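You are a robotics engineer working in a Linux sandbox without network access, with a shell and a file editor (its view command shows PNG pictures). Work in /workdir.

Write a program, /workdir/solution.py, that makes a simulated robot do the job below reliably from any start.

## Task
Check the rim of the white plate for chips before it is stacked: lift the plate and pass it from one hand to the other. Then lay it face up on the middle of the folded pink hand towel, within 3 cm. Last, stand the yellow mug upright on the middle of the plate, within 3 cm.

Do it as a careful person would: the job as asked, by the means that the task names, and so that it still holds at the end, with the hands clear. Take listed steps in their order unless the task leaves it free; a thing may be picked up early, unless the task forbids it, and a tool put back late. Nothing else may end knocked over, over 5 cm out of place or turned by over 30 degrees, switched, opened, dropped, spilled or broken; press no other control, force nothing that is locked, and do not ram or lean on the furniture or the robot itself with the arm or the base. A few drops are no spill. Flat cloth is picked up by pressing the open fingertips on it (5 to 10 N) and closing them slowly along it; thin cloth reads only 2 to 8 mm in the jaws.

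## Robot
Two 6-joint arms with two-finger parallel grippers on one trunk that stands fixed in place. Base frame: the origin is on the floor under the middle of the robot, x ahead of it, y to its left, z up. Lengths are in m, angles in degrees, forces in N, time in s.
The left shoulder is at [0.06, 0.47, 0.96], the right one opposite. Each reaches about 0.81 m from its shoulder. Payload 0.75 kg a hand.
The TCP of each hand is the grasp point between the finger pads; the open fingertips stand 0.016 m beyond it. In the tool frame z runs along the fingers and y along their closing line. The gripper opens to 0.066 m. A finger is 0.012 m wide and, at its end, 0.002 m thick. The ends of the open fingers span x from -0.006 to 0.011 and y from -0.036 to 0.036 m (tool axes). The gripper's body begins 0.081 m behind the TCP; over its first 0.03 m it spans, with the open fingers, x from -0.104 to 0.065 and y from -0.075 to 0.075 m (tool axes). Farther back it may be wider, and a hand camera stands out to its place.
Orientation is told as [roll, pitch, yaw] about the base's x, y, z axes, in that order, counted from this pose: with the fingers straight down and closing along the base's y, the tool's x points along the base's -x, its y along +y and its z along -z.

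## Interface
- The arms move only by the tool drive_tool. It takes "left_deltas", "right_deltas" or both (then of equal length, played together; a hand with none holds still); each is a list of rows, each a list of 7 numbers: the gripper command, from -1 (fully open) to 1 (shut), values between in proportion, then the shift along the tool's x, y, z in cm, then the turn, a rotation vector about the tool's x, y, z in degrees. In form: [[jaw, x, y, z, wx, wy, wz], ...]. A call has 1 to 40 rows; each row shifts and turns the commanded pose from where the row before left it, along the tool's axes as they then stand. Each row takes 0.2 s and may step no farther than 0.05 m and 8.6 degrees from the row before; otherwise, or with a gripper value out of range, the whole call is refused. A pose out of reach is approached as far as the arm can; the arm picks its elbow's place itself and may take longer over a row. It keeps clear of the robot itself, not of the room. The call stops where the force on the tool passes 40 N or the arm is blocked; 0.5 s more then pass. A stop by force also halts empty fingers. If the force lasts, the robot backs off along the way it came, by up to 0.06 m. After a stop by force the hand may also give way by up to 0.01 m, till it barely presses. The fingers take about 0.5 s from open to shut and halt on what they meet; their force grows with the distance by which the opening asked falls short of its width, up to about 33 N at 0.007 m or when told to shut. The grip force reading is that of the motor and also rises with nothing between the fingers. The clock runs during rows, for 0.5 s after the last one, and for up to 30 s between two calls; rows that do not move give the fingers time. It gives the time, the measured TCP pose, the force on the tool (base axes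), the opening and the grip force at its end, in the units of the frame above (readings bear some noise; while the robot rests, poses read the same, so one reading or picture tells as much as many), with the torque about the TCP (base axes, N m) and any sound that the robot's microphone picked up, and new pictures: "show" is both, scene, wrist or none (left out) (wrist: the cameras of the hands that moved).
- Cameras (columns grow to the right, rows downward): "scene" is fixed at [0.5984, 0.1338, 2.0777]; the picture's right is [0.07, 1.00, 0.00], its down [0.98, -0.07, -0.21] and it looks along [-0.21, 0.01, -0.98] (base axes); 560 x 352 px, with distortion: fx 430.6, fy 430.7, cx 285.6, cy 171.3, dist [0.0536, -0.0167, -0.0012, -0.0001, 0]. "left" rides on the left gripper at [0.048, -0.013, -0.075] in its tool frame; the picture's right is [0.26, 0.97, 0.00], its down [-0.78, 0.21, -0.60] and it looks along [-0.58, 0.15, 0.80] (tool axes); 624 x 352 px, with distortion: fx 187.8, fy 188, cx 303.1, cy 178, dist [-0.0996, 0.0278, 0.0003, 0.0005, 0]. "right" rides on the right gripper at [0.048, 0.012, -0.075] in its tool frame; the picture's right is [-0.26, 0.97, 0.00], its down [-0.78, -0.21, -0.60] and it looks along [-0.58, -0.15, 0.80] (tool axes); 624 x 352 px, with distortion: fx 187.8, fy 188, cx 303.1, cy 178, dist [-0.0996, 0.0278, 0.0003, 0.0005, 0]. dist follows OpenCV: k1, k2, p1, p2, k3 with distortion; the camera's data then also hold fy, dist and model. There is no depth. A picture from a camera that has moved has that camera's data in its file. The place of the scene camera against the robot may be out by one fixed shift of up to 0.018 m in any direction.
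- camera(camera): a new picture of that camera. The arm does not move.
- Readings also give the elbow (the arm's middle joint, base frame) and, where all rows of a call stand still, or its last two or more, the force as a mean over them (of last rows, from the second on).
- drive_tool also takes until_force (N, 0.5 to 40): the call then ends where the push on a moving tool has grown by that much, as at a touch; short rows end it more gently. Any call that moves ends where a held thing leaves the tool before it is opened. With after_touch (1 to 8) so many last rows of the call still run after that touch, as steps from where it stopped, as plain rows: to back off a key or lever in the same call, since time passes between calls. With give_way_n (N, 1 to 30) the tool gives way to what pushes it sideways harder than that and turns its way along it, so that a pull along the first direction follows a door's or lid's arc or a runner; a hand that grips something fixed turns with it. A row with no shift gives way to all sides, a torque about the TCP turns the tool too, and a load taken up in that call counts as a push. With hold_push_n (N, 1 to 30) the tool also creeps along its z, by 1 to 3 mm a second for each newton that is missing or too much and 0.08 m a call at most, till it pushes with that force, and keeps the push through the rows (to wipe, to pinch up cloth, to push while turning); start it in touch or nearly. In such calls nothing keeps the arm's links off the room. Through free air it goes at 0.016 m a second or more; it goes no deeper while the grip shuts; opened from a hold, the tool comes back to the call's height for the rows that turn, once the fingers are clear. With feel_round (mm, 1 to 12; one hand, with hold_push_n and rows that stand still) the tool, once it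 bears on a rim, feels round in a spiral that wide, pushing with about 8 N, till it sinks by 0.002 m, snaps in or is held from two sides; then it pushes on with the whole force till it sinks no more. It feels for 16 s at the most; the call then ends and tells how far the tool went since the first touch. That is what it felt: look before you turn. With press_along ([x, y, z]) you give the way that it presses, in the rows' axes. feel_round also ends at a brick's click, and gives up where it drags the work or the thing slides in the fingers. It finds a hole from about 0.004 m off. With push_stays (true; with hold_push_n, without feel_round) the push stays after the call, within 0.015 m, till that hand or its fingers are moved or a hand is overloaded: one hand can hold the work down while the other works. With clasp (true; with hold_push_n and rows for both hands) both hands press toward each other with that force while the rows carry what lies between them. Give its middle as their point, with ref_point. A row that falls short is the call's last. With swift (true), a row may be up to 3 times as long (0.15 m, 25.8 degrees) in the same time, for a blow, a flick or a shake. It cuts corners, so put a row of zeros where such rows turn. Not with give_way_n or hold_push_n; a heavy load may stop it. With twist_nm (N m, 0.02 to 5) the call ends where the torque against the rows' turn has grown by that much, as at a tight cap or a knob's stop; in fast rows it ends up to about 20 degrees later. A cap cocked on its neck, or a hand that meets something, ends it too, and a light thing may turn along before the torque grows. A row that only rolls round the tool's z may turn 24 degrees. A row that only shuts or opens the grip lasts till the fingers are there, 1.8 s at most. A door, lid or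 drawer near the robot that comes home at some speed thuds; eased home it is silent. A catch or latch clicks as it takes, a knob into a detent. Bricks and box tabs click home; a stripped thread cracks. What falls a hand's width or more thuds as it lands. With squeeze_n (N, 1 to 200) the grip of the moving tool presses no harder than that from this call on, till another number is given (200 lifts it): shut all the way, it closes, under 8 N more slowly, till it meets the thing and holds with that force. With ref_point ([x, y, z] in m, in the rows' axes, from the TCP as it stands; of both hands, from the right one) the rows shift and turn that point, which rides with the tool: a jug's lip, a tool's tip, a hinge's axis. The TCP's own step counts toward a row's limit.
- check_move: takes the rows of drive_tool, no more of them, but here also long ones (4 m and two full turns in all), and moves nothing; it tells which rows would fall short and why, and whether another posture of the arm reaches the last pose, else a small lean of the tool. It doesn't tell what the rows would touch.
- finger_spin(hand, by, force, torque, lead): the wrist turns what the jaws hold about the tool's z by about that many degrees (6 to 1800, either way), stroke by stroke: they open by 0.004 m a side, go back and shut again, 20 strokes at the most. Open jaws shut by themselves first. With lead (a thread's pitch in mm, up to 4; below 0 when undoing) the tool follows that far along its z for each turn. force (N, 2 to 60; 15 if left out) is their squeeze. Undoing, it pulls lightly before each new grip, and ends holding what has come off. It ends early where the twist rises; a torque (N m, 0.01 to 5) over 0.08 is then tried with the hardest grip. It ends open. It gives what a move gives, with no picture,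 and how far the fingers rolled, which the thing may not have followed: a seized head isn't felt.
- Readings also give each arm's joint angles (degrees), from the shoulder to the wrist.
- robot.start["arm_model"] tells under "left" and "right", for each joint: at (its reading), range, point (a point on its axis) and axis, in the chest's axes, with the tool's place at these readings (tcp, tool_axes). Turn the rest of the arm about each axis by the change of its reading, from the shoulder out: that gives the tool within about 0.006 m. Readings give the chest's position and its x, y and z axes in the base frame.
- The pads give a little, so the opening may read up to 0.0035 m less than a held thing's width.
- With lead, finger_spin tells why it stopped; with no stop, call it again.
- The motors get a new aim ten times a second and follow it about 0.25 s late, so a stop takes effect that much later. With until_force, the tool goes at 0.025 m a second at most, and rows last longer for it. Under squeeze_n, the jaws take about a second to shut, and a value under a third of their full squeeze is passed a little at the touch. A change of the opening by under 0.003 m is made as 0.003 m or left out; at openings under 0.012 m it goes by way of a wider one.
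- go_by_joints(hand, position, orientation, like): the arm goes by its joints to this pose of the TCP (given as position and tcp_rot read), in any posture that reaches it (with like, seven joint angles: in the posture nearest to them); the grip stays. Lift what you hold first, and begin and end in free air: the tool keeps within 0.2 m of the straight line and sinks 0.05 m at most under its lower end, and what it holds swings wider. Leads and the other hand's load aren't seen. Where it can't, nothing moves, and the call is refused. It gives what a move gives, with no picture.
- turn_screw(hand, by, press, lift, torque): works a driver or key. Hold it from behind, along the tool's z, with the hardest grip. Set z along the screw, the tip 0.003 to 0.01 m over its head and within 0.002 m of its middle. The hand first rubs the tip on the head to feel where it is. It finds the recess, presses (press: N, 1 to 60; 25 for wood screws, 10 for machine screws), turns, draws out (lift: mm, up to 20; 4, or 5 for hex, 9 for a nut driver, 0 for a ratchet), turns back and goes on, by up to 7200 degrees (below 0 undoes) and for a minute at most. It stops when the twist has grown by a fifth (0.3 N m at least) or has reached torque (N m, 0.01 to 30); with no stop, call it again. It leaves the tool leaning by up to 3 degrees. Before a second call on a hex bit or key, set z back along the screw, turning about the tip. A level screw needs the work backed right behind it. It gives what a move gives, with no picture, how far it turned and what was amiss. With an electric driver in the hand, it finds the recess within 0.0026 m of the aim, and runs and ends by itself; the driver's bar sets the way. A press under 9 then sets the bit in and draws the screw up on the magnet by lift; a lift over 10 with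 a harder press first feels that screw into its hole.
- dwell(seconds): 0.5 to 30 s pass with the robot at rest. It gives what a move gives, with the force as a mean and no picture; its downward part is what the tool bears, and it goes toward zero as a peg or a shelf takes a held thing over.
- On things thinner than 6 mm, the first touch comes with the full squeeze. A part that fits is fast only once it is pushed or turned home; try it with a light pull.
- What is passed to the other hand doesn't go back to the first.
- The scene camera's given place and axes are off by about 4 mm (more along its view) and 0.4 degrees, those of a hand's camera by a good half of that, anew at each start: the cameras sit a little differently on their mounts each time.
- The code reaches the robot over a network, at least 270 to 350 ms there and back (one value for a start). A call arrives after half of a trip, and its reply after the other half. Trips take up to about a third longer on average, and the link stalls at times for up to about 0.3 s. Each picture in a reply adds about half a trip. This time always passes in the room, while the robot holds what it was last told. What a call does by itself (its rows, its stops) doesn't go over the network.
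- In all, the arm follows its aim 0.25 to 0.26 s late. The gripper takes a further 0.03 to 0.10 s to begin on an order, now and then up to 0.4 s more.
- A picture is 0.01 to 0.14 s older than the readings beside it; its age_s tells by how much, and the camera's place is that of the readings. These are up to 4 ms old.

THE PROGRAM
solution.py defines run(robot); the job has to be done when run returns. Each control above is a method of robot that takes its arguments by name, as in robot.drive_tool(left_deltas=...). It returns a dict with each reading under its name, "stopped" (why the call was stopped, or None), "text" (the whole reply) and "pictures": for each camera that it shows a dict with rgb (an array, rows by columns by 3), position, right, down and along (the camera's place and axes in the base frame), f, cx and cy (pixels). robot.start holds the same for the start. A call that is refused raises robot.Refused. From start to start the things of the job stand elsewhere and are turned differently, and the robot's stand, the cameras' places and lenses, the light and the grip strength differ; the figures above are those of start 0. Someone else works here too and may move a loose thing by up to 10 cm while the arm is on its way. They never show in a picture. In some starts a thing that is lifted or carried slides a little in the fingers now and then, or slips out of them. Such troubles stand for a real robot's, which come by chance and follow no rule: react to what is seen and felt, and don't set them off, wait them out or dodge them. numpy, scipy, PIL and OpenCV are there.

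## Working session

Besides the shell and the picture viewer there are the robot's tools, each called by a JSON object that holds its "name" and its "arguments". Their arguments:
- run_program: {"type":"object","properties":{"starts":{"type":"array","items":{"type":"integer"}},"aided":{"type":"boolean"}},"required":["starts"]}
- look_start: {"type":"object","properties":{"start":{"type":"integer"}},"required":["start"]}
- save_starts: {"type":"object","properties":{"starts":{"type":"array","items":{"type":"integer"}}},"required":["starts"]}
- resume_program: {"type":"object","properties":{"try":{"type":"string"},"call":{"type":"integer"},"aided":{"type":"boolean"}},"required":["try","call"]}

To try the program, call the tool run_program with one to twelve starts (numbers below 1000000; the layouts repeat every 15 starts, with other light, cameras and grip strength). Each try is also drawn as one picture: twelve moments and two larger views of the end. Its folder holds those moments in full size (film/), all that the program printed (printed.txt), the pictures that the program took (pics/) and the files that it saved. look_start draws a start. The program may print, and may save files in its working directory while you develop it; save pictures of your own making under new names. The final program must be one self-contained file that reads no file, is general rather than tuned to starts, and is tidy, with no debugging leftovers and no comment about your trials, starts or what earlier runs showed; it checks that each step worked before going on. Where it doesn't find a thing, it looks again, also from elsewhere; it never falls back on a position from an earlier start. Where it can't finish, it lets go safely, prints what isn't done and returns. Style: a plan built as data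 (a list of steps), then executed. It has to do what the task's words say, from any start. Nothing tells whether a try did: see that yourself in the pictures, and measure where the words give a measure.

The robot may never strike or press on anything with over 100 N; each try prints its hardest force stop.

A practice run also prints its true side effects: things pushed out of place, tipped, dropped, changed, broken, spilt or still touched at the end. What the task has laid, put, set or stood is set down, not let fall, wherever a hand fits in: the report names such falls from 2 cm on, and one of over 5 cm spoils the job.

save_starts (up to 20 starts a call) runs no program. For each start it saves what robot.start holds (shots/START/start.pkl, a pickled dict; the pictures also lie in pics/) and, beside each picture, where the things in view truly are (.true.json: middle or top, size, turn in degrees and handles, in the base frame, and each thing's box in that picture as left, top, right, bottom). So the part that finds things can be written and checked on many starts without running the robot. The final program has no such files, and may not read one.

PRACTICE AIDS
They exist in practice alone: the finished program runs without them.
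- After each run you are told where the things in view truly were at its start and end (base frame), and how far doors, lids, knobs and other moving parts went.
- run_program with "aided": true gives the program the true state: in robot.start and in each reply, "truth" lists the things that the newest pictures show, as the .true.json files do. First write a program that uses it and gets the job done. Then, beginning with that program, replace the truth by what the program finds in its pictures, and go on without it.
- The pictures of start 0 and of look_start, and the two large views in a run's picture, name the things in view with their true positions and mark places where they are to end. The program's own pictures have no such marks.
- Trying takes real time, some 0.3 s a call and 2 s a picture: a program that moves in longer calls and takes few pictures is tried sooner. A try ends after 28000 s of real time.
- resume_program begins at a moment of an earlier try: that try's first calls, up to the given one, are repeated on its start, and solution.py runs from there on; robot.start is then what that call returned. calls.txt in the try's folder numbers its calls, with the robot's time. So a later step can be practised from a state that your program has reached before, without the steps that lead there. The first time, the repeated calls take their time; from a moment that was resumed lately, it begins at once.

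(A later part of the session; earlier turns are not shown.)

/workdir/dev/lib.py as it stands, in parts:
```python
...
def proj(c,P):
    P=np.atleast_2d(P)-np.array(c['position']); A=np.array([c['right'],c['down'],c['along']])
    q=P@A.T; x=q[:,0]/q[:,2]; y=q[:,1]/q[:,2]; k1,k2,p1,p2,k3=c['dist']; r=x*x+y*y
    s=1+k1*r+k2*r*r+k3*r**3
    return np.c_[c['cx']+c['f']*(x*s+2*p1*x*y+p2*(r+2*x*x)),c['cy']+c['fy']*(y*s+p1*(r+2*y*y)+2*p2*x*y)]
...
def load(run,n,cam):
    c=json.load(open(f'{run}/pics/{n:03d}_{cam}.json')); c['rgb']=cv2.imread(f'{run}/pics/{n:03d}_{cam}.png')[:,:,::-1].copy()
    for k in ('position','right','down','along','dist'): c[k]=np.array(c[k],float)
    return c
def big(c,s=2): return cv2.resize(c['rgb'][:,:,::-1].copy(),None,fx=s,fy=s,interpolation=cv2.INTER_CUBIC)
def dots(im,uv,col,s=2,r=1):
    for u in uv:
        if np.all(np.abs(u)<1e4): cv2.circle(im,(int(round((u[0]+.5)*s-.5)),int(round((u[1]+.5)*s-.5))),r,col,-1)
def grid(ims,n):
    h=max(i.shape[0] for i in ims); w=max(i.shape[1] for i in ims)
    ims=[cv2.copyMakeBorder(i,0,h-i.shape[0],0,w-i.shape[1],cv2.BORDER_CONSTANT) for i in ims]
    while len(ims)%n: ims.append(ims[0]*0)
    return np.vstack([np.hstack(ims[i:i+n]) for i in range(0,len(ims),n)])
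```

View /tmp/a.png

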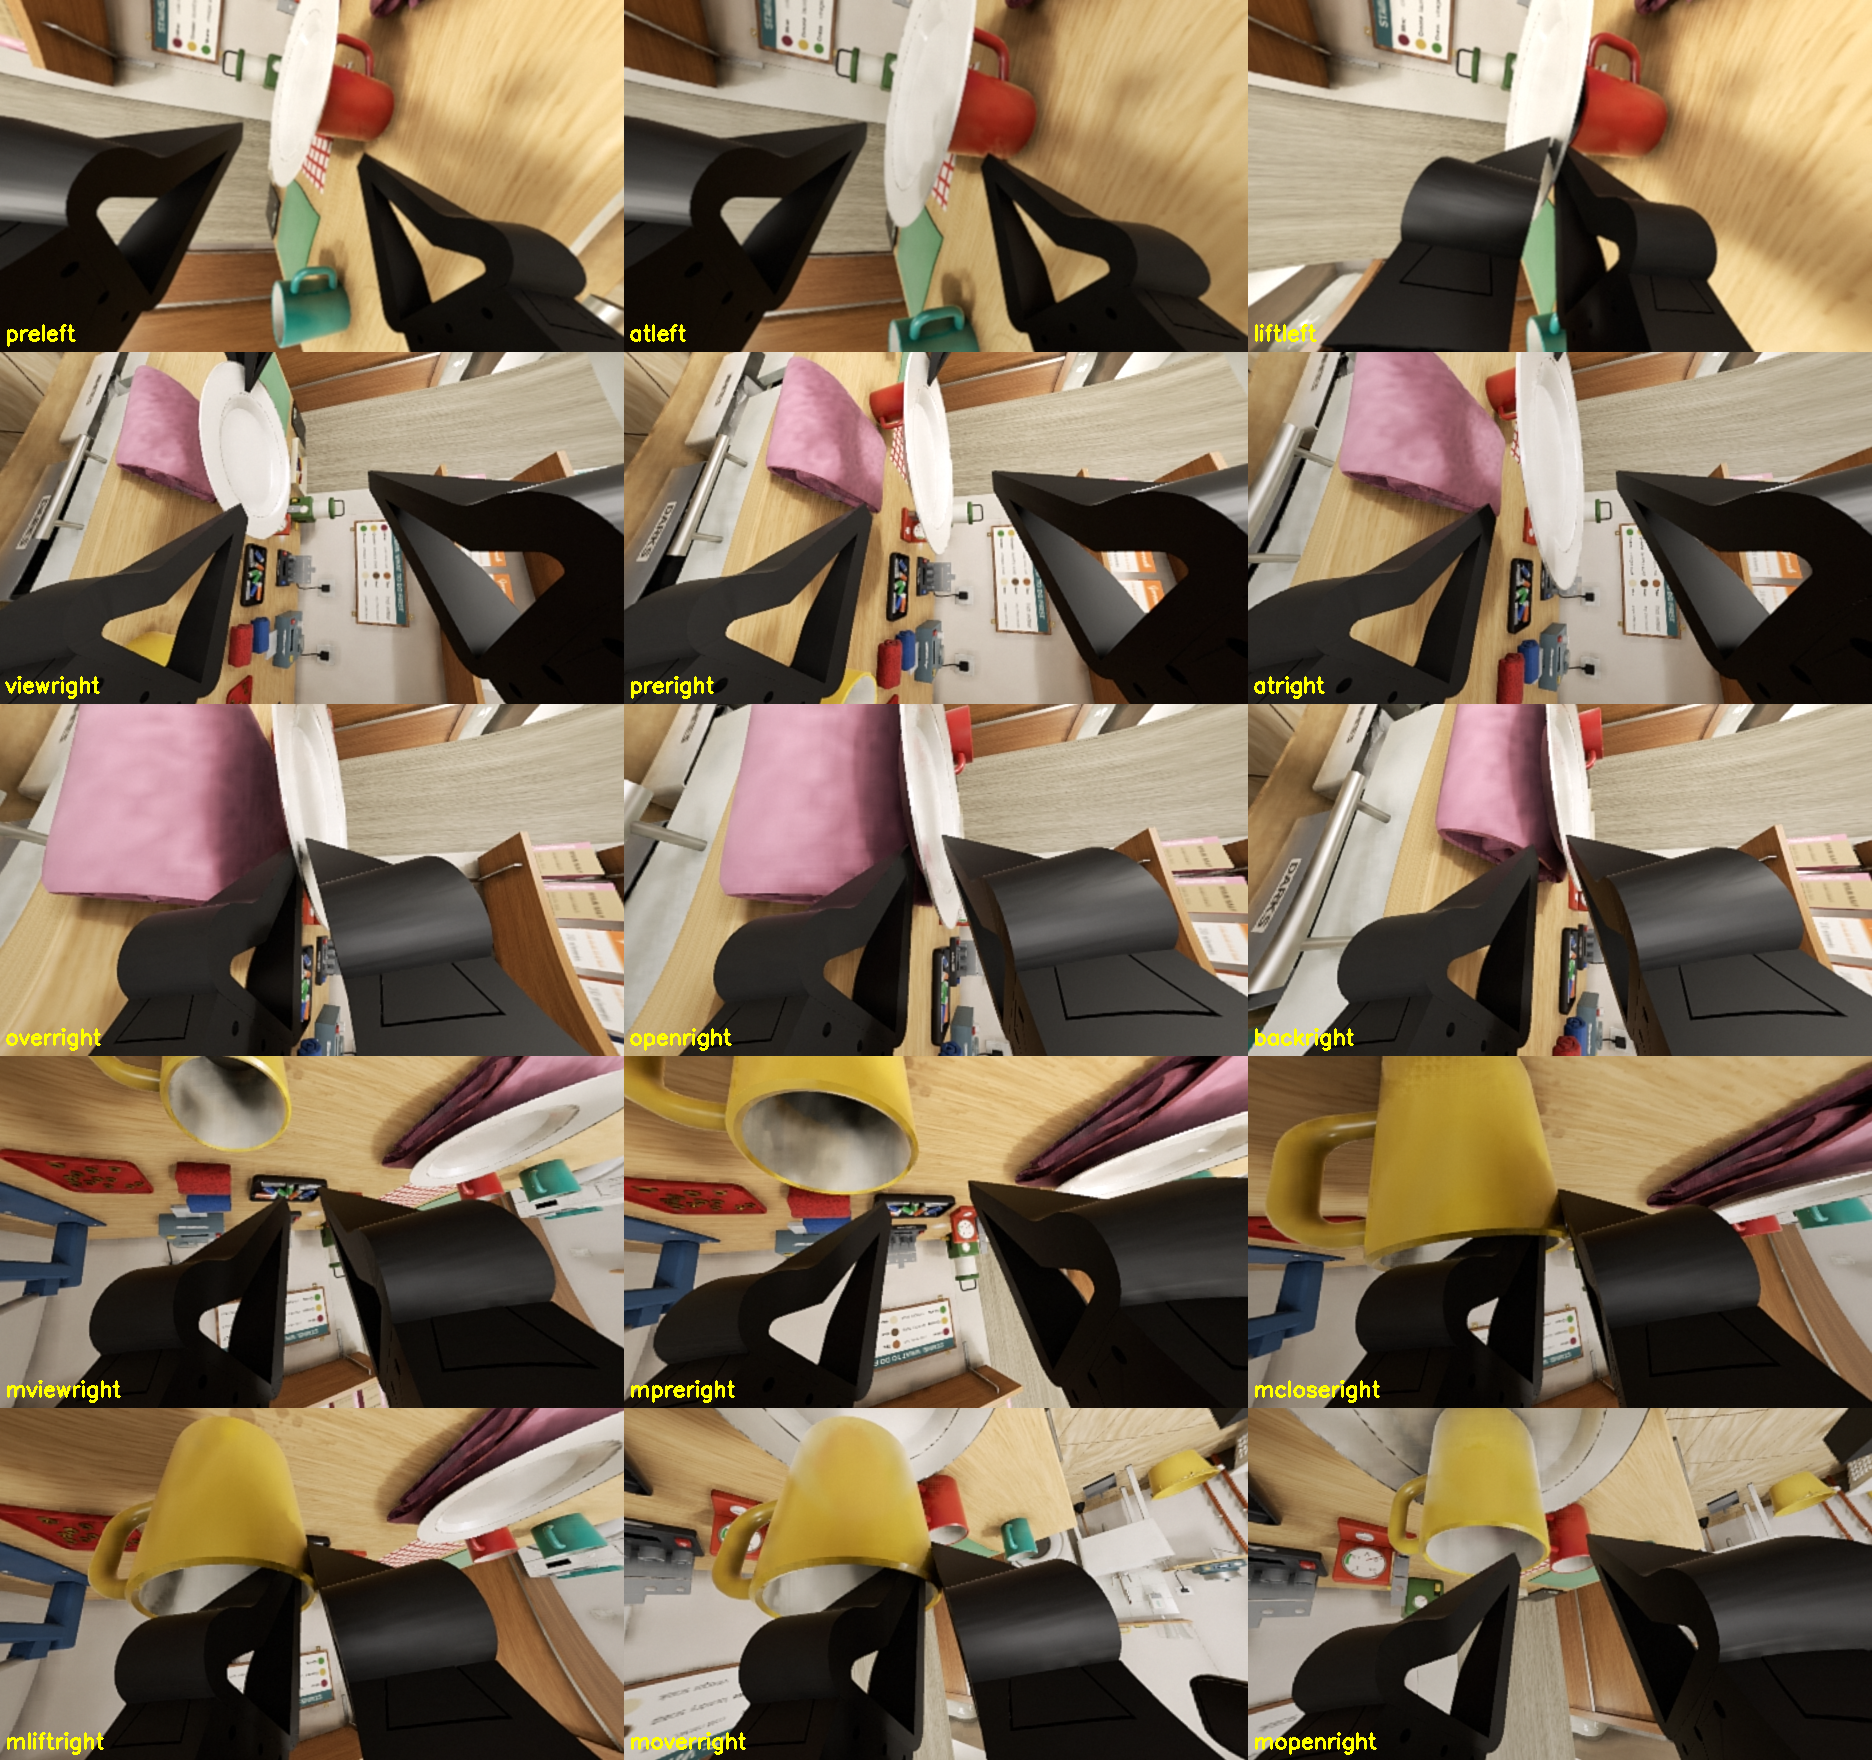

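{"name": "save_starts", "arguments": {"starts": [20,21,22,23,24,25,26,27,28,29,30,31,32,33,34,35,36,37,38,39]}}

```text
shots/20: start.pkl, pics/000_scene.true.json, pics/000_right.true.json, pics/000_left.true.json
shots/21: start.pkl, pics/000_scene.true.json, pics/000_right.true.json, pics/000_left.true.json
shots/22: start.pkl, pics/000_scene.true.json, pics/000_right.true.json, pics/000_left.true.json
shots/23: start.pkl, pics/000_scene.true.json, pics/000_right.true.json, pics/000_left.true.json
shots/24: start.pkl, pics/000_scene.true.json, pics/000_right.true.json, pics/000_left.true.json
shots/25: start.pkl, pics/000_scene.true.json, pics/000_right.true.json, pics/000_left.true.json
shots/26: start.pkl, pics/000_scene.true.json, pics/000_right.true.json, pics/000_left.true.json
shots/27: start.pkl, pics/000_scene.true.json, pics/000_right.true.json, pics/000_left.true.json
shots/28: start.pkl, pics/000_scene.true.json, pics/000_right.true.json, pics/000_left.true.json
shots/29: start.pkl, pics/000_scene.true.json, pics/000_right.true.json, pics/000_left.true.json
shots/30: start.pkl, pics/000_scene.true.json, pics/000_right.true.json, pics/000_left.true.json
shots/31: start.pkl, pics/000_scene.true.json, pics/000_right.true.json, pics/000_left.true.json
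shots/32: start.pkl, pics/000_scene.true.json, pics/000_right.true.json, pics/000_left.true.json
shots/33: start.pkl, pics/000_scene.true.json, pics/000_right.true.json, pics/000_left.true.json
shots/34: start.pkl, pics/000_scene.true.json, pics/000_right.true.json, pics/000_left.true.json
shots/35: start.pkl, pics/000_scene.true.json, pics/000_right.true.json, pics/000_left.true.json
shots/36: start.pkl, pics/000_scene.true.json, pics/000_right.true.json, pics/000_left.true.json
shots/37: start.pkl, pics/000_scene.true.json, pics/000_right.true.json, pics/000_left.true.json
shots/38: start.pkl, pics/000_scene.true.json, pics/000_right.true.json, pics/000_left.true.json
shots/39: start.pkl, pics/000_scene.true.json, pics/000_right.true.json, pics/000_left.true.json
```

{"name": "save_starts", "arguments": {"starts": [40,41,42,43,44,45,46,47,48,49,50,51,52,53,54,55,56,57,58,59]}}

```text
shots/40: start.pkl, pics/000_scene.true.json, pics/000_right.true.json, pics/000_left.true.json
shots/41: start.pkl, pics/000_scene.true.json, pics/000_right.true.json, pics/000_left.true.json
shots/42: start.pkl, pics/000_scene.true.json, pics/000_right.true.json, pics/000_left.true.json
shots/43: start.pkl, pics/000_scene.true.json, pics/000_right.true.json, pics/000_left.true.json
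shots/44: start.pkl, pics/000_scene.true.json, pics/000_right.true.json, pics/000_left.true.json
shots/45: start.pkl, pics/000_scene.true.json, pics/000_right.true.json, pics/000_left.true.json
shots/46: start.pkl, pics/000_scene.true.json, pics/000_right.true.json, pics/000_left.true.json
shots/47: start.pkl, pics/000_scene.true.json, pics/000_right.true.json, pics/000_left.true.json
shots/48: start.pkl, pics/000_scene.true.json, pics/000_right.true.json, pics/000_left.true.json
shots/49: start.pkl, pics/000_scene.true.json, pics/000_right.true.json, pics/000_left.true.json
shots/50: start.pkl, pics/000_scene.true.json, pics/000_right.true.json, pics/000_left.true.json
shots/51: start.pkl, pics/000_scene.true.json, pics/000_right.true.json, pics/000_left.true.json
shots/52: start.pkl, pics/000_scene.true.json, pics/000_right.true.json, pics/000_left.true.json
shots/53: start.pkl, pics/000_scene.true.json, pics/000_right.true.json, pics/000_left.true.json
shots/54: start.pkl, pics/000_scene.true.json, pics/000_right.true.json, pics/000_left.true.json
shots/55: start.pkl, pics/000_scene.true.json, pics/000_right.true.json, pics/000_left.true.json
shots/56: start.pkl, pics/000_scene.true.json, pics/000_right.true.json, pics/000_left.true.json
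shots/57: start.pkl, pics/000_scene.true.json, pics/000_right.true.json, pics/000_left.true.json
shots/58: start.pkl, pics/000_scene.true.json, pics/000_right.true.json, pics/000_left.true.json
shots/59: start.pkl, pics/000_scene.true.json, pics/000_right.true.json, pics/000_left.true.json
```

```bash
cd /workdir/dev; cat >> lib.py <<'EOF'
def shot(s):
    d=pickle.load(open(f'/workdir/shots/{s}/start.pkl','rb'))
    return d,truth(json.load(open(f'/workdir/shots/{s}/pics/000_scene.true.json'))['things'])
def truth(things):
    T={}
    for t in things:
        if t['name']=='plate': T['plate']=np.array(t['centre'])+[0,0,.012]; T['ptilt']=t.get('tilt')
        if t['name']=='folded hand towel': T['towel']=np.array(t['centre']); T['yaw']=t['yaw']
        if t['name']=='mug' and (t['centre'][1]<0.13 or t['centre'][2]>.93) and 'mug' not in T:
            c=np.array(t['centre']); a=np.radians(t['yaw']); T['mugbox']=c
            T['mug']=c-.0195*np.array([np.cos(a),np.sin(a),0])+[0,0,.047]; T['myaw']=t['yaw']; T['mtilt']=t.get('tilt')
    return T
EOF
python3 -c "
from lib import *
ims=[]
for s in range(60):
    d,T=shot(s); c=d['pictures']['scene']
    if len(T)<8: print(s,T.keys()); continue
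    if s>=15 and np.linalg.norm(T['towel']-shot(s%15)[1]['towel'])>.002: print('differs',s)
    u,v=np.meshgrid(np.arange(-.09,.09,.002),np.arange(-.09,.09,.002))
    uv=proj(c,T['mug']+np.c_[v.ravel(),u.ravel(),0*u.ravel()]).reshape(*u.shape,2).astype(np.float32)
    im=cv2.remap(c['rgb'],uv[...,0],uv[...,1],cv2.INTER_LINEAR); r,g,b=im.astype(float).transpose(2,0,1)
    y=((g-b)-1.5*np.abs(r-g))/(r+20)
    ims.append(np.hstack([im[:,:,::-1],np.dstack([np.clip(y*600,0,255).astype(np.uint8)]*3)]))
cv2.imwrite('/tmp/a.png',grid(ims,8))
"
```

```text
(no output)
```

View /tmp/a.png

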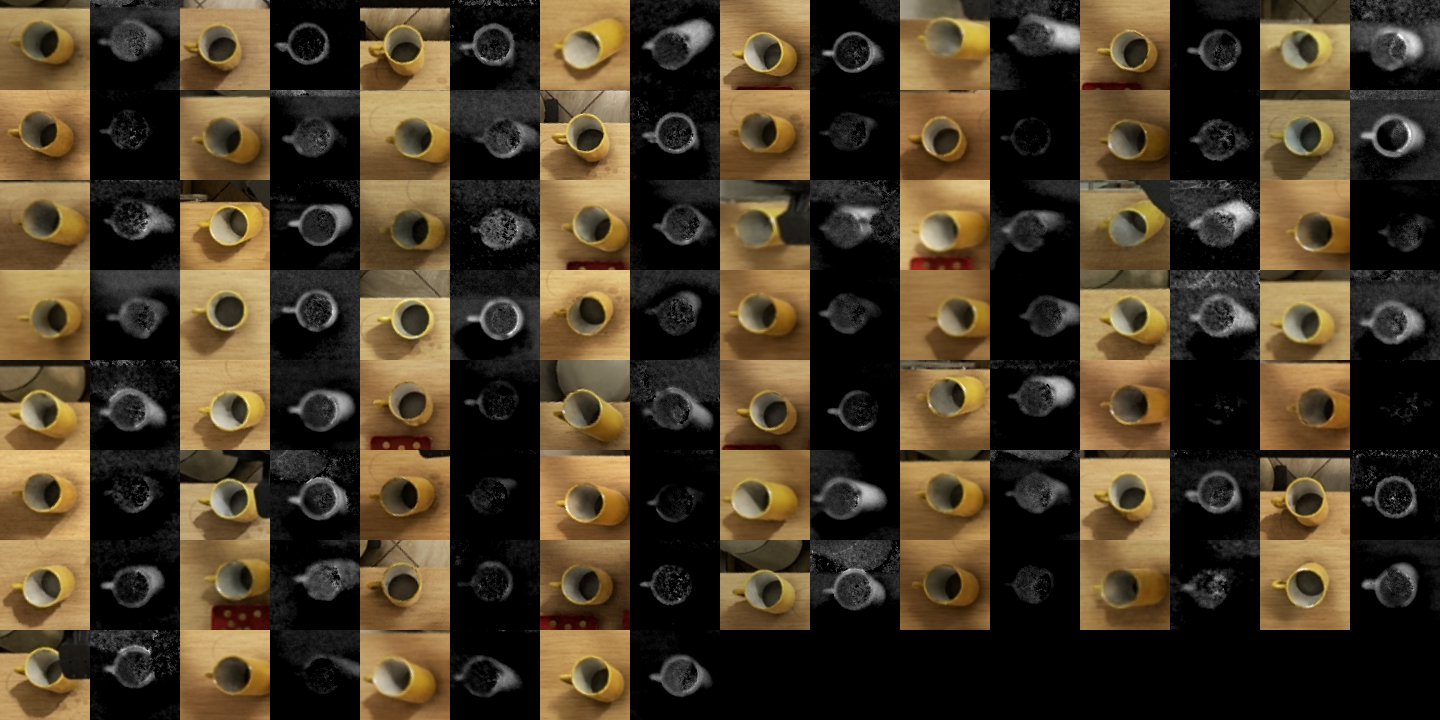

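```bash
cd /workdir/dev; cat > p1.py <<'EOF'
"""Pass the white plate from hand to hand, lay it on the pink towel and stand the yellow mug on it."""
from dataclasses import dataclass

import cv2
import numpy as np
from scipy.ndimage import map_coordinates
from scipy.optimize import least_squares
from scipy.spatial.transform import Rotation

# Sizes of the things (m, degrees).
COUNTER_Z = 0.86
PLATE_RADIUS = 0.105
PLATE_HEIGHT = 0.024
PLATE_FLOOR = 0.005
PLATE_SLOPE = 13.0
TOWEL_SIZE = (0.238, 0.176)
TOWEL_HEIGHT = 0.055
TOWEL_GIVE = 0.005
MUG_RADIUS = 0.039
MUG_BORE = 0.0345
MUG_HEIGHT = 0.095
MUG_HANDLE = 0.078

UP = np.array([0.0, 0.0, 1.0])
FINGERS_DOWN = np.diag([-1.0, 1.0, -1.0])


# ---------------------------------------------------------------- geometry

def unit(v):
    return v / np.linalg.norm(v, axis=-1, keepdims=True)


def level(v):
    """The horizontal part of a vector."""
    return v * [1.0, 1.0, 0.0]


def apart(a, b):
    """Horizontal distance between two points."""
    return float(np.linalg.norm(level(a - b)))


def turn(axis, degrees):
    return Rotation.from_euler(axis, degrees, degrees=True).as_matrix()


def toward(heading):
    return turn("z", heading)[:, 0]


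def heading_of(v):
    return float(np.degrees(np.arctan2(v[1], v[0])))


def angle_between(a, b):
    return float(np.degrees(np.arccos(np.clip(unit(a) @ unit(b), -1, 1))))


def circle_points(centre, normal, radius, count):
    """Points round one circle, or round each of many, that lies roughly level."""
    angle = np.linspace(0, 2 * np.pi, count, endpoint=False)[:, None]
    u = unit(np.cross([0.0, 1.0, 0.0], normal))[..., None, :]
    v = np.cross(normal[..., None, :], u)
    return centre[..., None, :] + radius * (np.cos(angle) * u + np.sin(angle) * v)


@dataclass
class Rim:
    """The rim of the plate or of the mug; seen is the share of it that a picture bears out."""
    centre: np.ndarray
    normal: np.ndarray
    seen: float = 1.0


@dataclass
class Towel:
    centre: np.ndarray
    heading: float


# ---------------------------------------------------------------- pictures

def project(picture, points):
    """Pixels (column, row) of points in the base frame; far outside the picture where it can't show them."""
    axes = np.array([picture["right"], picture["down"], picture["along"]])
    local = (points - np.asarray(picture["position"])) @ axes.T
    depth = np.maximum(local[..., 2], 1e-3)
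    x, y = local[..., 0] / depth, local[..., 1] / depth
    k1, k2, p1, p2, k3 = picture.get("dist", np.zeros(5))
    r2 = np.minimum(x * x + y * y, 6.0)
    scale = 1 + r2 * (k1 + r2 * (k2 + r2 * k3))
    column = picture["f"] * (x * scale + 2 * p1 * x * y + p2 * (r2 + 2 * x * x))
    row = picture.get("fy", picture["f"]) * (y * scale + p1 * (r2 + 2 * y * y) + 2 * p2 * x * y)
    return np.stack([picture["cx"] + column, picture["cy"] + row], axis=-1)


def sample(image, pixels):
    """Values of a one-channel image at the pixels; NaN outside it."""
    return map_coordinates(image, [pixels[..., 1], pixels[..., 0]], order=1, cval=np.nan)


def ramp(value, low, high):
    return np.clip((value - low) / (high - low), 0, 1)


def whiteness(rgb):
    return rgb.min(axis=-1)


def yellowness(rgb):
    return (rgb[..., :2].min(axis=-1) - rgb[..., 2]) / (rgb.max(axis=-1) + 0.15)


def pinkness(rgb):
    return (rgb[..., ::2].min(axis=-1) - rgb[..., 1]) / (rgb.max(axis=-1) + 0.15)


def saturation(rgb):
    return np.ptp(rgb, axis=-1) / (rgb.max(axis=-1) + 0.15)


def colours(picture, white=(255.0, 255.0, 255.0)):
    """The picture scaled so that the given colour becomes (1, 1, 1)."""
    return (picture["rgb"] / np.asarray(white)).astype(np.float32)


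class Chart:
    """The counter as a picture shows it, redrawn from straight above for things at one height."""
    CELL = 0.003

    def __init__(self, picture, rgb, z):
        x, y = np.mgrid[0.12:0.95:self.CELL, -0.85:0.8:self.CELL]
        self.points = np.stack([x, y, np.full_like(x, z)], axis=-1)
        self.rgb = cv2.remap(rgb, project(picture, self.points).astype(np.float32), None, cv2.INTER_LINEAR)

    def offsets(self, reach):
        n = int(reach / self.CELL) + 1
        return np.mgrid[-n:n + 1, -n:n + 1] * self.CELL

    @staticmethod
    def mean(values, region):
        """For every place, the mean of the values over the region laid round that place."""
        kernel = (region / region.sum()).astype(np.float32)
        return cv2.filter2D(values.astype(np.float32), -1, kernel, borderType=cv2.BORDER_CONSTANT)

    def ring_mean(self, values, inner, outer):
        radius = np.hypot(*self.offsets(outer))
        return self.mean(values, (radius >= inner) & (radius <= outer))

    def roundness(self, values, radius, full_step):
        """For every place, the share of a circle round it across which the values fall outward."""
        smooth = cv2.GaussianBlur(values.astype(np.float32), (0, 0), 1.0)
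        slope = np.array(np.gradient(smooth))
        slope /= np.maximum(np.hypot(*slope), full_step / 4)
        offsets = self.offsets(radius + self.CELL)
        ring = np.abs(np.hypot(*offsets) - radius) <= self.CELL
        kernels = (-offsets / radius * ring / ring.sum()).astype(np.float32)
        return sum(cv2.filter2D(s, -1, k, borderType=cv2.BORDER_CONSTANT) for s, k in zip(slope, kernels))

    def best(self, score):
        cell = np.unravel_index(np.argmax(score), score.shape)
        return float(score[cell]), self.points[cell]


def outline(picture, centre, normal, radius, count):
    """A circle's pixels and the outward direction at each of them."""
    pixels = project(picture, circle_points(centre, normal, radius, count))
    along = np.roll(pixels, -1, axis=-2) - np.roll(pixels, 1, axis=-2)
    return pixels, unit(np.stack([-along[..., 1], along[..., 0]], axis=-1) + 1e-9)


def fit_rim(picture, feature, guess, radius, slack, lean_slack, spans=(4.0, 2.5, 1.5)):
    """Fits a circle of known radius to the edge near the guess at which the feature falls outward.

    slack (m, along each axis) and lean_slack (degrees) tell how far the guess may be off.
    """
    count = 120
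    spread = np.r_[slack, np.radians([lean_slack, lean_slack])]

    def posed(state):
        change = state * spread
        return guess.centre + change[:3], unit(guess.normal + np.r_[change[3:], 0.0])

    state, seen = np.zeros(5), 0.0
    for span in spans:
        pixels, outward = outline(picture, *posed(state), radius, count)
        steps = np.arange(-span, span + 0.01, 0.125)
        line = pixels[:, None] + steps[:, None] * outward[:, None]
        fall = sum(sample(feature, line - d * outward[:, None]) - sample(feature, line + d * outward[:, None])
                   for d in (0.5, 1.0)) / 2
        fall = np.nan_to_num(fall)
        peak = fall.argmax(axis=1)
        found = (fall.max(axis=1) > 0.03) & (peak > 0) & (peak < len(steps) - 1)
        if found.sum() < count / 5:
            return Rim(*posed(state), 0.0)
        edge = line[np.arange(count), peak]

        def misses(s):
            fitted = project(picture, circle_points(*posed(s), radius, count))
            return ((fitted - edge) * outward).sum(axis=1)[found]

        weight = np.ones(found.sum())
        for _ in range(3):
            state = least_squares(lambda s: np.r_[weight * misses(s), s], state).x
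            weight = 1 / np.sqrt(1 + (misses(state) / (span / 4)) ** 2)
        seen = float((np.abs(misses(state)) < 0.8).sum() / count)
    return Rim(*posed(state), seen)


def find_plate(picture, heights):
    """The plate's rim in a scene picture, sought at each of the heights; None if it isn't there."""
    rgb = colours(picture)
    candidates = []
    for z in heights:
        chart = Chart(picture, rgb, z)
        white = whiteness(chart.rgb)
        pale = ramp(white, 0.25, 0.4) * ramp(-saturation(chart.rgb), -0.35, -0.25)
        score = chart.roundness(white, PLATE_RADIUS, 0.1) * chart.ring_mean(pale, 0, 0.95 * PLATE_RADIUS)
        candidates.append(chart.best(score))
    score, centre = max(candidates, key=lambda c: c[0])
    rim = fit_rim(picture, whiteness(rgb), Rim(centre, UP), PLATE_RADIUS, (0.02, 0.02, 0.05), 0.5)
    DBG.append(('plate', score, rim.seen))
    return rim if score > 0.3 and rim.seen > 0.4 else None


def plate_colour(picture, plate):
    """The colour that the plate's white has in this picture."""
    points = np.vstack([circle_points(plate.centre, plate.normal, share * PLATE_RADIUS, 40) for share in (0.4, 0.85)])
    pixels = project(picture, points)
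    return np.array([np.nanmedian(sample(picture["rgb"][..., c].astype(float), pixels)) for c in range(3)])


def at_height(picture, point, z):
    """The point moved along its line of sight to the given height."""
    eye = np.asarray(picture["position"])
    return eye + (point - eye) * (z - eye[2]) / (point[2] - eye[2])


def find_towel(picture, white):
    """The towel in a scene picture, also when the plate or an arm hides part of it; None if it isn't there."""
    chart = Chart(picture, colours(picture, white), COUNTER_Z + 0.65 * TOWEL_HEIGHT)
    red, green, blue = np.moveaxis(chart.rgb, -1, 0)
    pink = ramp(pinkness(chart.rgb), -0.04, 0.02) * ramp(red - green, 0.05, 0.1) * ramp(blue / (red + 0.01), 0.35, 0.45)
    other = (1 - pink) * ramp(saturation(chart.rgb), 0.12, 0.22)
    x, y = chart.offsets(np.hypot(*TOWEL_SIZE) / 2)
    fits = []
    for heading in range(0, 180, 4):
        c, s = toward(heading)[:2]
        region = (np.abs(c * x + s * y) < TOWEL_SIZE[0] / 2) & (np.abs(c * y - s * x) < TOWEL_SIZE[1] / 2)
        score = chart.mean(pink - 0.5 * other, region)
        fits.append((float(score.max()), heading, chart.points[score > score.max() - 0.01].mean(axis=0)))
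    score, heading, centre = max(fits, key=lambda f: f[0])
    DBG.append(('towel', score))
    return Towel(level(centre) + UP * (COUNTER_Z + TOWEL_HEIGHT), heading) if score > 0.1 else None


def find_mug(picture, white, z):
    """The rim of the upright yellow mug, at height z, in a scene picture; None if it isn't there."""
    rgb = colours(picture, white)
    chart = Chart(picture, rgb, z)
    yellow = yellowness(chart.rgb)
    grey = ramp(-saturation(chart.rgb), -0.35, -0.2)
    glaze = ramp(yellow, 0.12, 0.25) * ramp(chart.rgb[..., 1] / (chart.rgb[..., 0] + 0.01), 0.65, 0.75)
    shaded = ramp(-chart.ring_mean(chart.rgb[..., 1], 0, 0.8 * MUG_BORE), -0.85, -0.7)
    lit = ramp(chart.ring_mean(chart.rgb[..., 1] > 0.3, 0, 0.9 * MUG_BORE), 0.05, 0.2)
    score, centre = chart.best(chart.roundness(-yellow, MUG_BORE, 0.15) * shaded * lit
                               * chart.ring_mean(grey, 0, 0.8 * MUG_BORE)
                               * chart.ring_mean(glaze, MUG_BORE + 0.001, MUG_RADIUS + 0.001))
    rim = fit_rim(picture, -yellowness(rgb), Rim(centre, UP), MUG_BORE, (0.01, 0.01, 0.001), 0.5, (2.5, 2.0))
    DBG.append(('mug', score, rim.seen))
    return rim if score > 0.3 else None
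EOF
cat > t1.py <<'EOF'
from lib import *
import p1,time
from p1 import *
p1.DBG=D=[]
np.set_printoptions(precision=0,suppress=True)
for s in range(60):
    d,T=shot(s); c=d['pictures']['scene']; D.clear(); t=time.time()
    p=find_plate(c,[.979]); w=plate_colour(c,p); tw=find_towel(c,w); m=find_mug(c,w,.955)
    t=time.time()-t
    c2=dict(c); c2['rgb']=c['rgb'].copy(); u=proj(c,T['mug'])[0]; cv2.circle(c2['rgb'],(int(u[0]),int(u[1])),30,(255,0,0),-1); find_mug(c2,w,.955)
    u=proj(c,T['plate'])[0]; cv2.circle(c2['rgb'],(int(u[0]),int(u[1])),60,(0,0,0),-1); find_plate(c2,[.979])
    u=proj(c,T['towel'])[0]; cv2.circle(c2['rgb'],(int(u[0]),int(u[1])),70,(0,0,0),-1); find_towel(c2,w)
    print(s,'P',(at_height(c,p.centre,.979)-T['plate'])[:2]*1e3,round((p.centre[2]-.979)*1e3),'T',(tw.centre-T['towel'])[:2]*1e3,(tw.heading-T['yaw']+90)%180-90,'M',m and (m.centre-T['mug'])[:2]*1e3,' '.join('%.2f'%v for x in D[:3] for v in x[1:]),'|',' '.join('%.2f'%x[1] for x in D[3:]))
print(t)
EOF
python3 t1.py | tr -s ' ' | sed 's/\.\([] ]\)/\1/g'
```

```text
0 P [-5 -9] -5 T [-11 -8] 2.0 M [-10 -11] 0.99 0.99 0.85 0.87 0.54 | 0.15 0.38 0.00
1 P [ 2 -16] -10 T [ -3 -17] 4.0 M [ -4 -16] 0.99 1.00 0.83 0.89 0.70 | 0.12 0.38 0.00
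2 P [ -1 -11] -22 T [-5 -7] -6.0 M [-2 -7] 0.99 1.00 0.71 0.73 0.53 | 0.13 0.29 0.00
3 P [ 6 -6] -6 T [ 0 -5] 0.0 M [ 10 -10] 0.98 0.98 0.84 0.83 0.97 | 0.13 0.29 0.00
4 P [15 -4] -9 T [13 -0] 0.0 M [14 -6] 0.99 1.00 0.82 0.96 0.78 | 0.13 0.50 0.00
5 P [-12 6] 1 T [-20 11] -1.0 M [-13 -3] 1.00 1.00 0.80 0.67 0.72 | 0.15 0.49 0.00
6 P [10 10] -3 T [8 8] -2.0 M [12 7] 0.99 1.00 0.80 0.81 0.62 | 0.19 0.44 0.00
7 P [ 10 -14] -15 T [ 4 -9] -7.0 M [ 9 -13] 0.98 0.97 0.74 0.84 0.93 | 0.15 0.47 0.00
8 P [ -7 -14] -16 T [-14 -8] 7.0 M [-11 -13] 0.99 1.00 0.79 0.88 0.72 | 0.15 0.33 0.00
9 P [ 4 -4] -8 T [ 6 -2] -3.0 M [ 3 -7] 0.99 1.00 0.79 0.81 0.61 | 0.14 0.41 0.00
10 P [ 3 15] -12 T [ 4 22] 0.0 M [ 3 15] 0.99 0.99 0.82 0.83 0.70 | 0.17 0.47 0.00
11 P [-6 -5] -15 T [-9 -2] -3.0 M [-3 -2] 0.99 1.00 0.77 0.85 0.47 | 0.15 0.32 0.00
12 P [ -7 -12] -7 T [-11 -8] -1.0 M [ -7 -15] 0.99 0.97 0.77 0.79 0.74 | 0.15 0.49 0.00
13 P [ 11 -11] -10 T [-2 -7] 3.0 M [ 4 -12] 0.99 0.97 0.83 0.74 0.58 | 0.14 0.36 0.00
14 P [11 4] -14 T [7 6] -2.0 M [11 3] 0.99 1.00 0.84 0.80 0.72 | 0.15 0.38 0.00
15 P [ 3 -6] -9 T [-2 -5] 2.0 M [ 2 -8] 0.99 0.99 0.85 0.93 0.86 | 0.13 0.37 0.00
16 P [-10 -3] -4 T [-14 -1] 0.0 M [-13 -9] 1.00 1.00 0.91 0.79 0.69 | 0.14 0.40 0.00
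17 P [2 9] -2 T [-3 8] -2.0 M [2 5] 0.84 0.88 0.60 0.84 0.80 | 0.16 0.15 0.00
18 P [10 8] -13 T [ 7 10] 4.0 M [7 9] 0.99 0.88 0.82 0.47 0.63 | 0.14 0.37 0.00
19 P [ 2 13] -7 T [-3 18] -4.0 M [-3 12] 0.99 1.00 0.81 0.86 0.62 | 0.14 0.40 0.00
20 P [ 0 -14] -3 T [-4 -7] -1.0 M [ 7 -24] 1.00 1.00 0.78 0.72 0.72 | 0.14 0.50 0.00
21 P [11 -4] 2 T [10 -2] 2.0 M [ 15 -14] 1.00 1.00 0.81 0.80 0.93 | 0.15 0.41 0.00
22 P [4 3] -12 T [-1 8] 1.0 M [8 4] 0.96 0.93 0.81 0.88 0.79 | 0.15 0.34 0.00
23 P [13 16] -16 T [10 27] 3.0 M [14 14] 0.99 0.98 0.77 0.49 0.60 | 0.16 0.38 0.00
24 P [4 4] -12 T [4 8] -3.0 M [8 6] 0.98 0.98 0.75 0.40 0.47 | 0.15 0.40 0.00
25 P [-9 -0] -8 T [-14 1] 0.0 M [-7 -0] 0.99 0.99 0.80 0.80 0.60 | 0.16 0.30 0.00
26 P [ 6 11] -1 T [ 5 10] -3.0 M [10 9] 0.68 0.88 0.79 0.73 0.68 | 0.15 0.53 0.00
27 P [0 9] 7 T [-5 7] -1.0 M [2 2] 0.98 0.94 0.73 0.68 0.65 | 0.16 0.33 0.00
28 P [ -2 -18] -17 T [ -7 -10] -5.0 M [ -3 -18] 0.99 1.00 0.78 0.79 0.58 | 0.15 0.41 0.00
29 P [ 6 18] -11 T [-2 21] -2.0 M [ 4 19] 0.99 1.00 0.79 0.68 0.69 | 0.16 0.39 0.00
30 P [-0 8] -7 T [-2 11] 2.0 M [2 4] 0.99 1.00 0.88 0.83 0.64 | 0.15 0.50 0.00
31 P [11 -7] -9 T [ 7 -6] 4.0 M [ 16 -11] 1.00 1.00 0.85 0.91 0.70 | 0.13 0.47 0.00
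32 P [ 9 -9] -10 T [ 9 -4] -6.0 M [ 11 -16] 1.00 1.00 0.74 0.88 0.73 | 0.15 0.34 0.00
33 P [12 9] -7 T [ 8 10] 4.0 M [14 5] 0.99 0.97 0.83 0.90 0.82 | 0.14 0.44 0.00
34 P [-8 6] -7 T [-15 8] 0.0 M [-9 3] 1.00 1.00 0.81 0.73 0.64 | 0.15 0.31 0.00
35 P [11 -7] -14 T [ 6 -3] -1.0 M [10 -8] 0.99 1.00 0.80 0.77 0.81 | 0.15 0.49 0.00
36 P [8 7] -3 T [6 6] -2.0 M [10 5] 1.00 1.00 0.81 0.89 0.52 | 0.14 0.44 0.00
37 P [-16 1] -8 T [-19 5] 1.0 M [-16 -0] 0.98 0.97 0.77 0.82 0.68 | 0.14 0.39 0.00
38 P [ 2 10] -6 T [-2 18] -1.0 M [-1 7] 0.99 1.00 0.77 0.69 0.53 | 0.14 0.35 0.00
39 P [ 5 18] -8 T [ 4 23] -3.0 M [ 5 21] 0.99 0.89 0.76 0.36 0.63 | 0.15 0.46 0.00
40 P [-5 -8] -10 T [-9 -3] 0.0 M [-5 -9] 0.99 1.00 0.73 0.68 0.60 | 0.16 0.53 0.00
41 P [7 5] -14 T [ 6 10] -3.0 M [8 6] 0.82 0.87 0.78 0.94 0.74 | 0.13 0.44 0.00
42 P [ -1 -13] -12 T [-2 -7] -1.0 M [ 4 -11] 0.99 0.99 0.73 0.46 0.67 | 0.14 0.24 0.00
43 P [18 3] -4 T [12 8] -1.0 M [15 -2] 0.99 0.86 0.81 0.80 0.54 | 0.17 0.53 0.00
44 P [ 7 -24] -11 T [ 4 -23] -2.0 M [ 10 -31] 0.99 1.00 0.83 0.75 0.82 | 0.17 0.37 0.00
45 P [-7 3] -3 T [-12 3] 2.0 M [-5 -2] 1.00 1.00 0.87 0.79 0.54 | 0.16 0.42 0.00
46 P [-6 3] -13 T [-6 2] 0.0 M [-6 2] 0.99 1.00 0.85 0.87 0.51 | 0.13 0.39 0.00
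47 P [11 1] -2 T [6 0] -6.0 M [ 4 -2] 0.99 0.97 0.79 0.92 0.76 | 0.16 0.31 0.00
48 P [ 1 -5] -5 T [-3 -5] 4.0 M [ 7 -9] 0.99 0.98 0.79 0.88 0.88 | 0.13 0.35 0.00
49 P [-11 15] -6 T [-12 21] -4.0 M [-8 15] 1.00 0.99 0.77 0.78 0.72 | 0.17 0.30 0.00
50 P [-2 -8] -4 T [ -6 -11] -1.0 M [-6 -9] 0.99 0.97 0.75 0.61 0.68 | 0.15 0.33 0.00
51 P [-4 -1] 6 T [-6 -5] -2.0 M [ -2 -10] 1.00 1.00 0.83 0.94 0.78 | 0.13 0.29 0.00
52 P [ 7 -8] -20 T [ 9 -2] 1.0 M [ 9 -4] 0.97 0.97 0.77 0.93 0.92 | 0.13 0.41 0.00
53 P [-1 -2] -8 T [-8 3] 3.0 M [-4 -4] 0.99 1.00 0.77 0.53 0.93 | 0.15 0.25 0.00
54 P [ 3 -6] -1 T [ 3 -1] -3.0 M [ 9 -13] 1.00 1.00 0.79 0.62 0.58 | 0.14 0.50 0.00
55 P [6 0] -3 T [ 0 -0] 0.0 M [ 9 -1] 0.73 0.85 0.79 0.80 0.80 | 0.16 0.32 0.00
56 P [-11 1] -4 T [-15 5] -3.0 M [-14 -5] 1.00 0.99 0.79 0.65 0.55 | 0.14 0.34 0.00
57 P [-3 12] -12 T [-6 22] -1.0 M [-1 13] 0.99 1.00 0.77 0.57 0.31 | 0.15 0.37 0.00
58 P [ 6 -20] -8 T [ 1 -14] -1.0 M [ 4 -28] 1.00 1.00 0.82 0.80 0.74 | 0.15 0.39 0.00
59 P [ 4 11] -11 T [-2 11] 6.0 M [2 8] 0.99 1.00 0.80 0.83 0.57 | 0.15 0.39 0.00
0.5062170028686523
```

```bash
cd /workdir/dev; python3 - <<'EOF'
s=open('p1.py').read()
s=s.replace("COUNTER_Z + 0.65 * TOWEL_HEIGHT","COUNTER_Z + 0.9 * TOWEL_HEIGHT")
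s=s.replace("* chart.ring_mean(pale, 0, 0.95 * PLATE_RADIUS)","* chart.ring_mean(pale, 0, 0.95 * PLATE_RADIUS) ** 2")
s=s.replace("chart.rgb[..., 1] > 0.3, 0, 0.9 * MUG_BORE), 0.05, 0.2)","chart.rgb[..., 1] > 0.2, 0, 0.9 * MUG_BORE), 0.03, 0.15)")
s=s.replace("grey = ramp(-saturation(chart.rgb), -0.35, -0.2)","grey = ramp(-saturation(chart.rgb), -0.38, -0.25)")
s+='''

def spot_rim(picture, feature, guess, radius, slack, lean_slack):
    """A rim in a hand camera's picture, where the guess may be off by many pixels."""
    spread = np.r_[[slack] * 3, np.radians([lean_slack, lean_slack])]
    random = np.random.default_rng(0)
    states = random.normal(size=(6000, 5))
    for blur in (5.0, 4.0, 3.0, 2.0, 1.5, 1.0):
        smooth = cv2.GaussianBlur(feature, (0, 0), blur)
        change = states * spread
        centres = guess.centre + change[:, :3]
        normals = unit(guess.normal + np.pad(change[:, 3:], ((0, 0), (0, 1))))
        pixels, outward = outline(picture, centres, normals, radius, 48)
        fall = sample(smooth, pixels - blur * outward) - sample(smooth, pixels + blur * outward)
        score = np.tanh(np.nan_to_num(fall, nan=0.04) / 0.15).mean(axis=1) - 0.004 * (states ** 2).sum(axis=1)
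        order = np.argsort(-score)
        best = states[order[:60]]
        states = np.vstack([best, best.repeat(25, axis=0)
                            + random.multivariate_normal(np.zeros(5), 0.4 * np.cov(best.T), 25 * len(best))])
    return fit_rim(picture, feature, Rim(centres[order[0]], normals[order[0]]), radius, [0.005] * 3, 2.0)
'''
open('p1.py','w').write(s)
EOF
cat > t1.py <<'EOF'
from lib import *
import p1,time
from p1 import *
p1.DBG=D=[]
np.set_printoptions(precision=2,suppress=True,linewidth=200)
A=[]
for s in range(60):
    d,T=shot(s); c=d['pictures']['scene']; D.clear()
    p=find_plate(c,[.979]); w=plate_colour(c,p); tw=find_towel(c,w); m=find_mug(c,w,.955)
    c2=dict(c); c2['rgb']=c['rgb'].copy(); u=proj(c,T['mug'])[0]; cv2.circle(c2['rgb'],(int(u[0]),int(u[1])),30,(255,0,0),-1); find_mug(c2,w,.955)
    u=proj(c,T['plate'])[0]; cv2.circle(c2['rgb'],(int(u[0]),int(u[1])),60,(0,0,0),-1); find_plate(c2,[.979])
    e=(at_height(c,p.centre,.979)-T['plate'])[:2]*1e3
    A.append(np.r_[(tw.centre-T['towel'])[:2]*1e3-e,(m.centre-T['mug'])[:2]*1e3-e,[x[1] for x in D],D[-1][2]])
A=np.array(A); print('towel xy, mug xy, scores p t m, false m p pseen'); print(A.mean(0),A.std(0),A.min(0),A.max(0),sep='\n'); print(np.sort(A[:,6])[:6])
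EOF
python3 t1.py
cat > t2.py <<'EOF'
from lib import *
import p1,time
from p1 import *
np.set_printoptions(precision=1,suppress=True,linewidth=200)
L=pickle.load(open('../runs/003_start0/log.pkl','rb'))
ims=[]
for tag,n,r in L:
    if n in r['pictures'] and tag in ('view','pre','at','mview','mpre'):
        c=r['pictures'][n]; T=truth(r['truth']); t=time.time()
        if tag[0]=='m': g=T['mug']; rad=MUG_BORE; f=-yellowness(colours(c))
        else: g=T['plate']; rad=PLATE_RADIUS; f=whiteness(colours(c))
        rim=spot_rim(c,f,Rim(g+[.015,-.015,0],UP),rad,.015,4)
        print(tag,n,(rim.centre-g)*1e3,np.degrees(rim.normal[:2]),round(rim.seen,2),round(time.time()-t,2))
        im=big(c,2); dots(im,proj(c,circle_points(rim.centre,rim.normal,rad,90)),(255,0,0),2); ims.append(im[:500,180:760])
cv2.imwrite('/tmp/a.png',grid(ims,3))
EOF
python3 t2.py
```

```text
towel xy, mug xy, scores p t m, false m p pseen
[-2.96  4.38  0.24 -2.32  0.97  0.76  0.82  0.17  0.35  0.22]
[3.06 5.21 3.23 3.29 0.07 0.05 0.09 0.02 0.09 0.07]
[-11.04  -6.54  -6.88 -10.64   0.58   0.57   0.57   0.13   0.05   0.  ]
[ 2.93 17.62  7.34  3.97  1.    0.88  0.97  0.24  0.53  0.39]
[0.57 0.58 0.63 0.65 0.66 0.67]
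view left [ 0.2 -1.7 -9.7] [-0.6 -1.6] 0.9 0.14
pre left [ 2.7 -3.7 -9.6] [-0.7 -1.5] 0.69 0.12
at left [ 1.3 -3.7 -8.6] [-0.5 -1.7] 0.71 0.11
view right [  1.9  -7.7 -17.1] [ 4.  -1.5] 0.84 0.11
pre right [ 13.  -13.1 -17.1] [ 4.1 -1.6] 0.81 0.11
at right [  3.7  -4.1 -13.4] [ 4.5 -1.8] 0.67 0.11
mview right [-11.4  -7.4  -1.5] [ 4.3 -1. ] 0.88 0.13
mpre right [-8.8 -6.2 -3.1] [ 2.9 -0. ] 0.93 0.13
```

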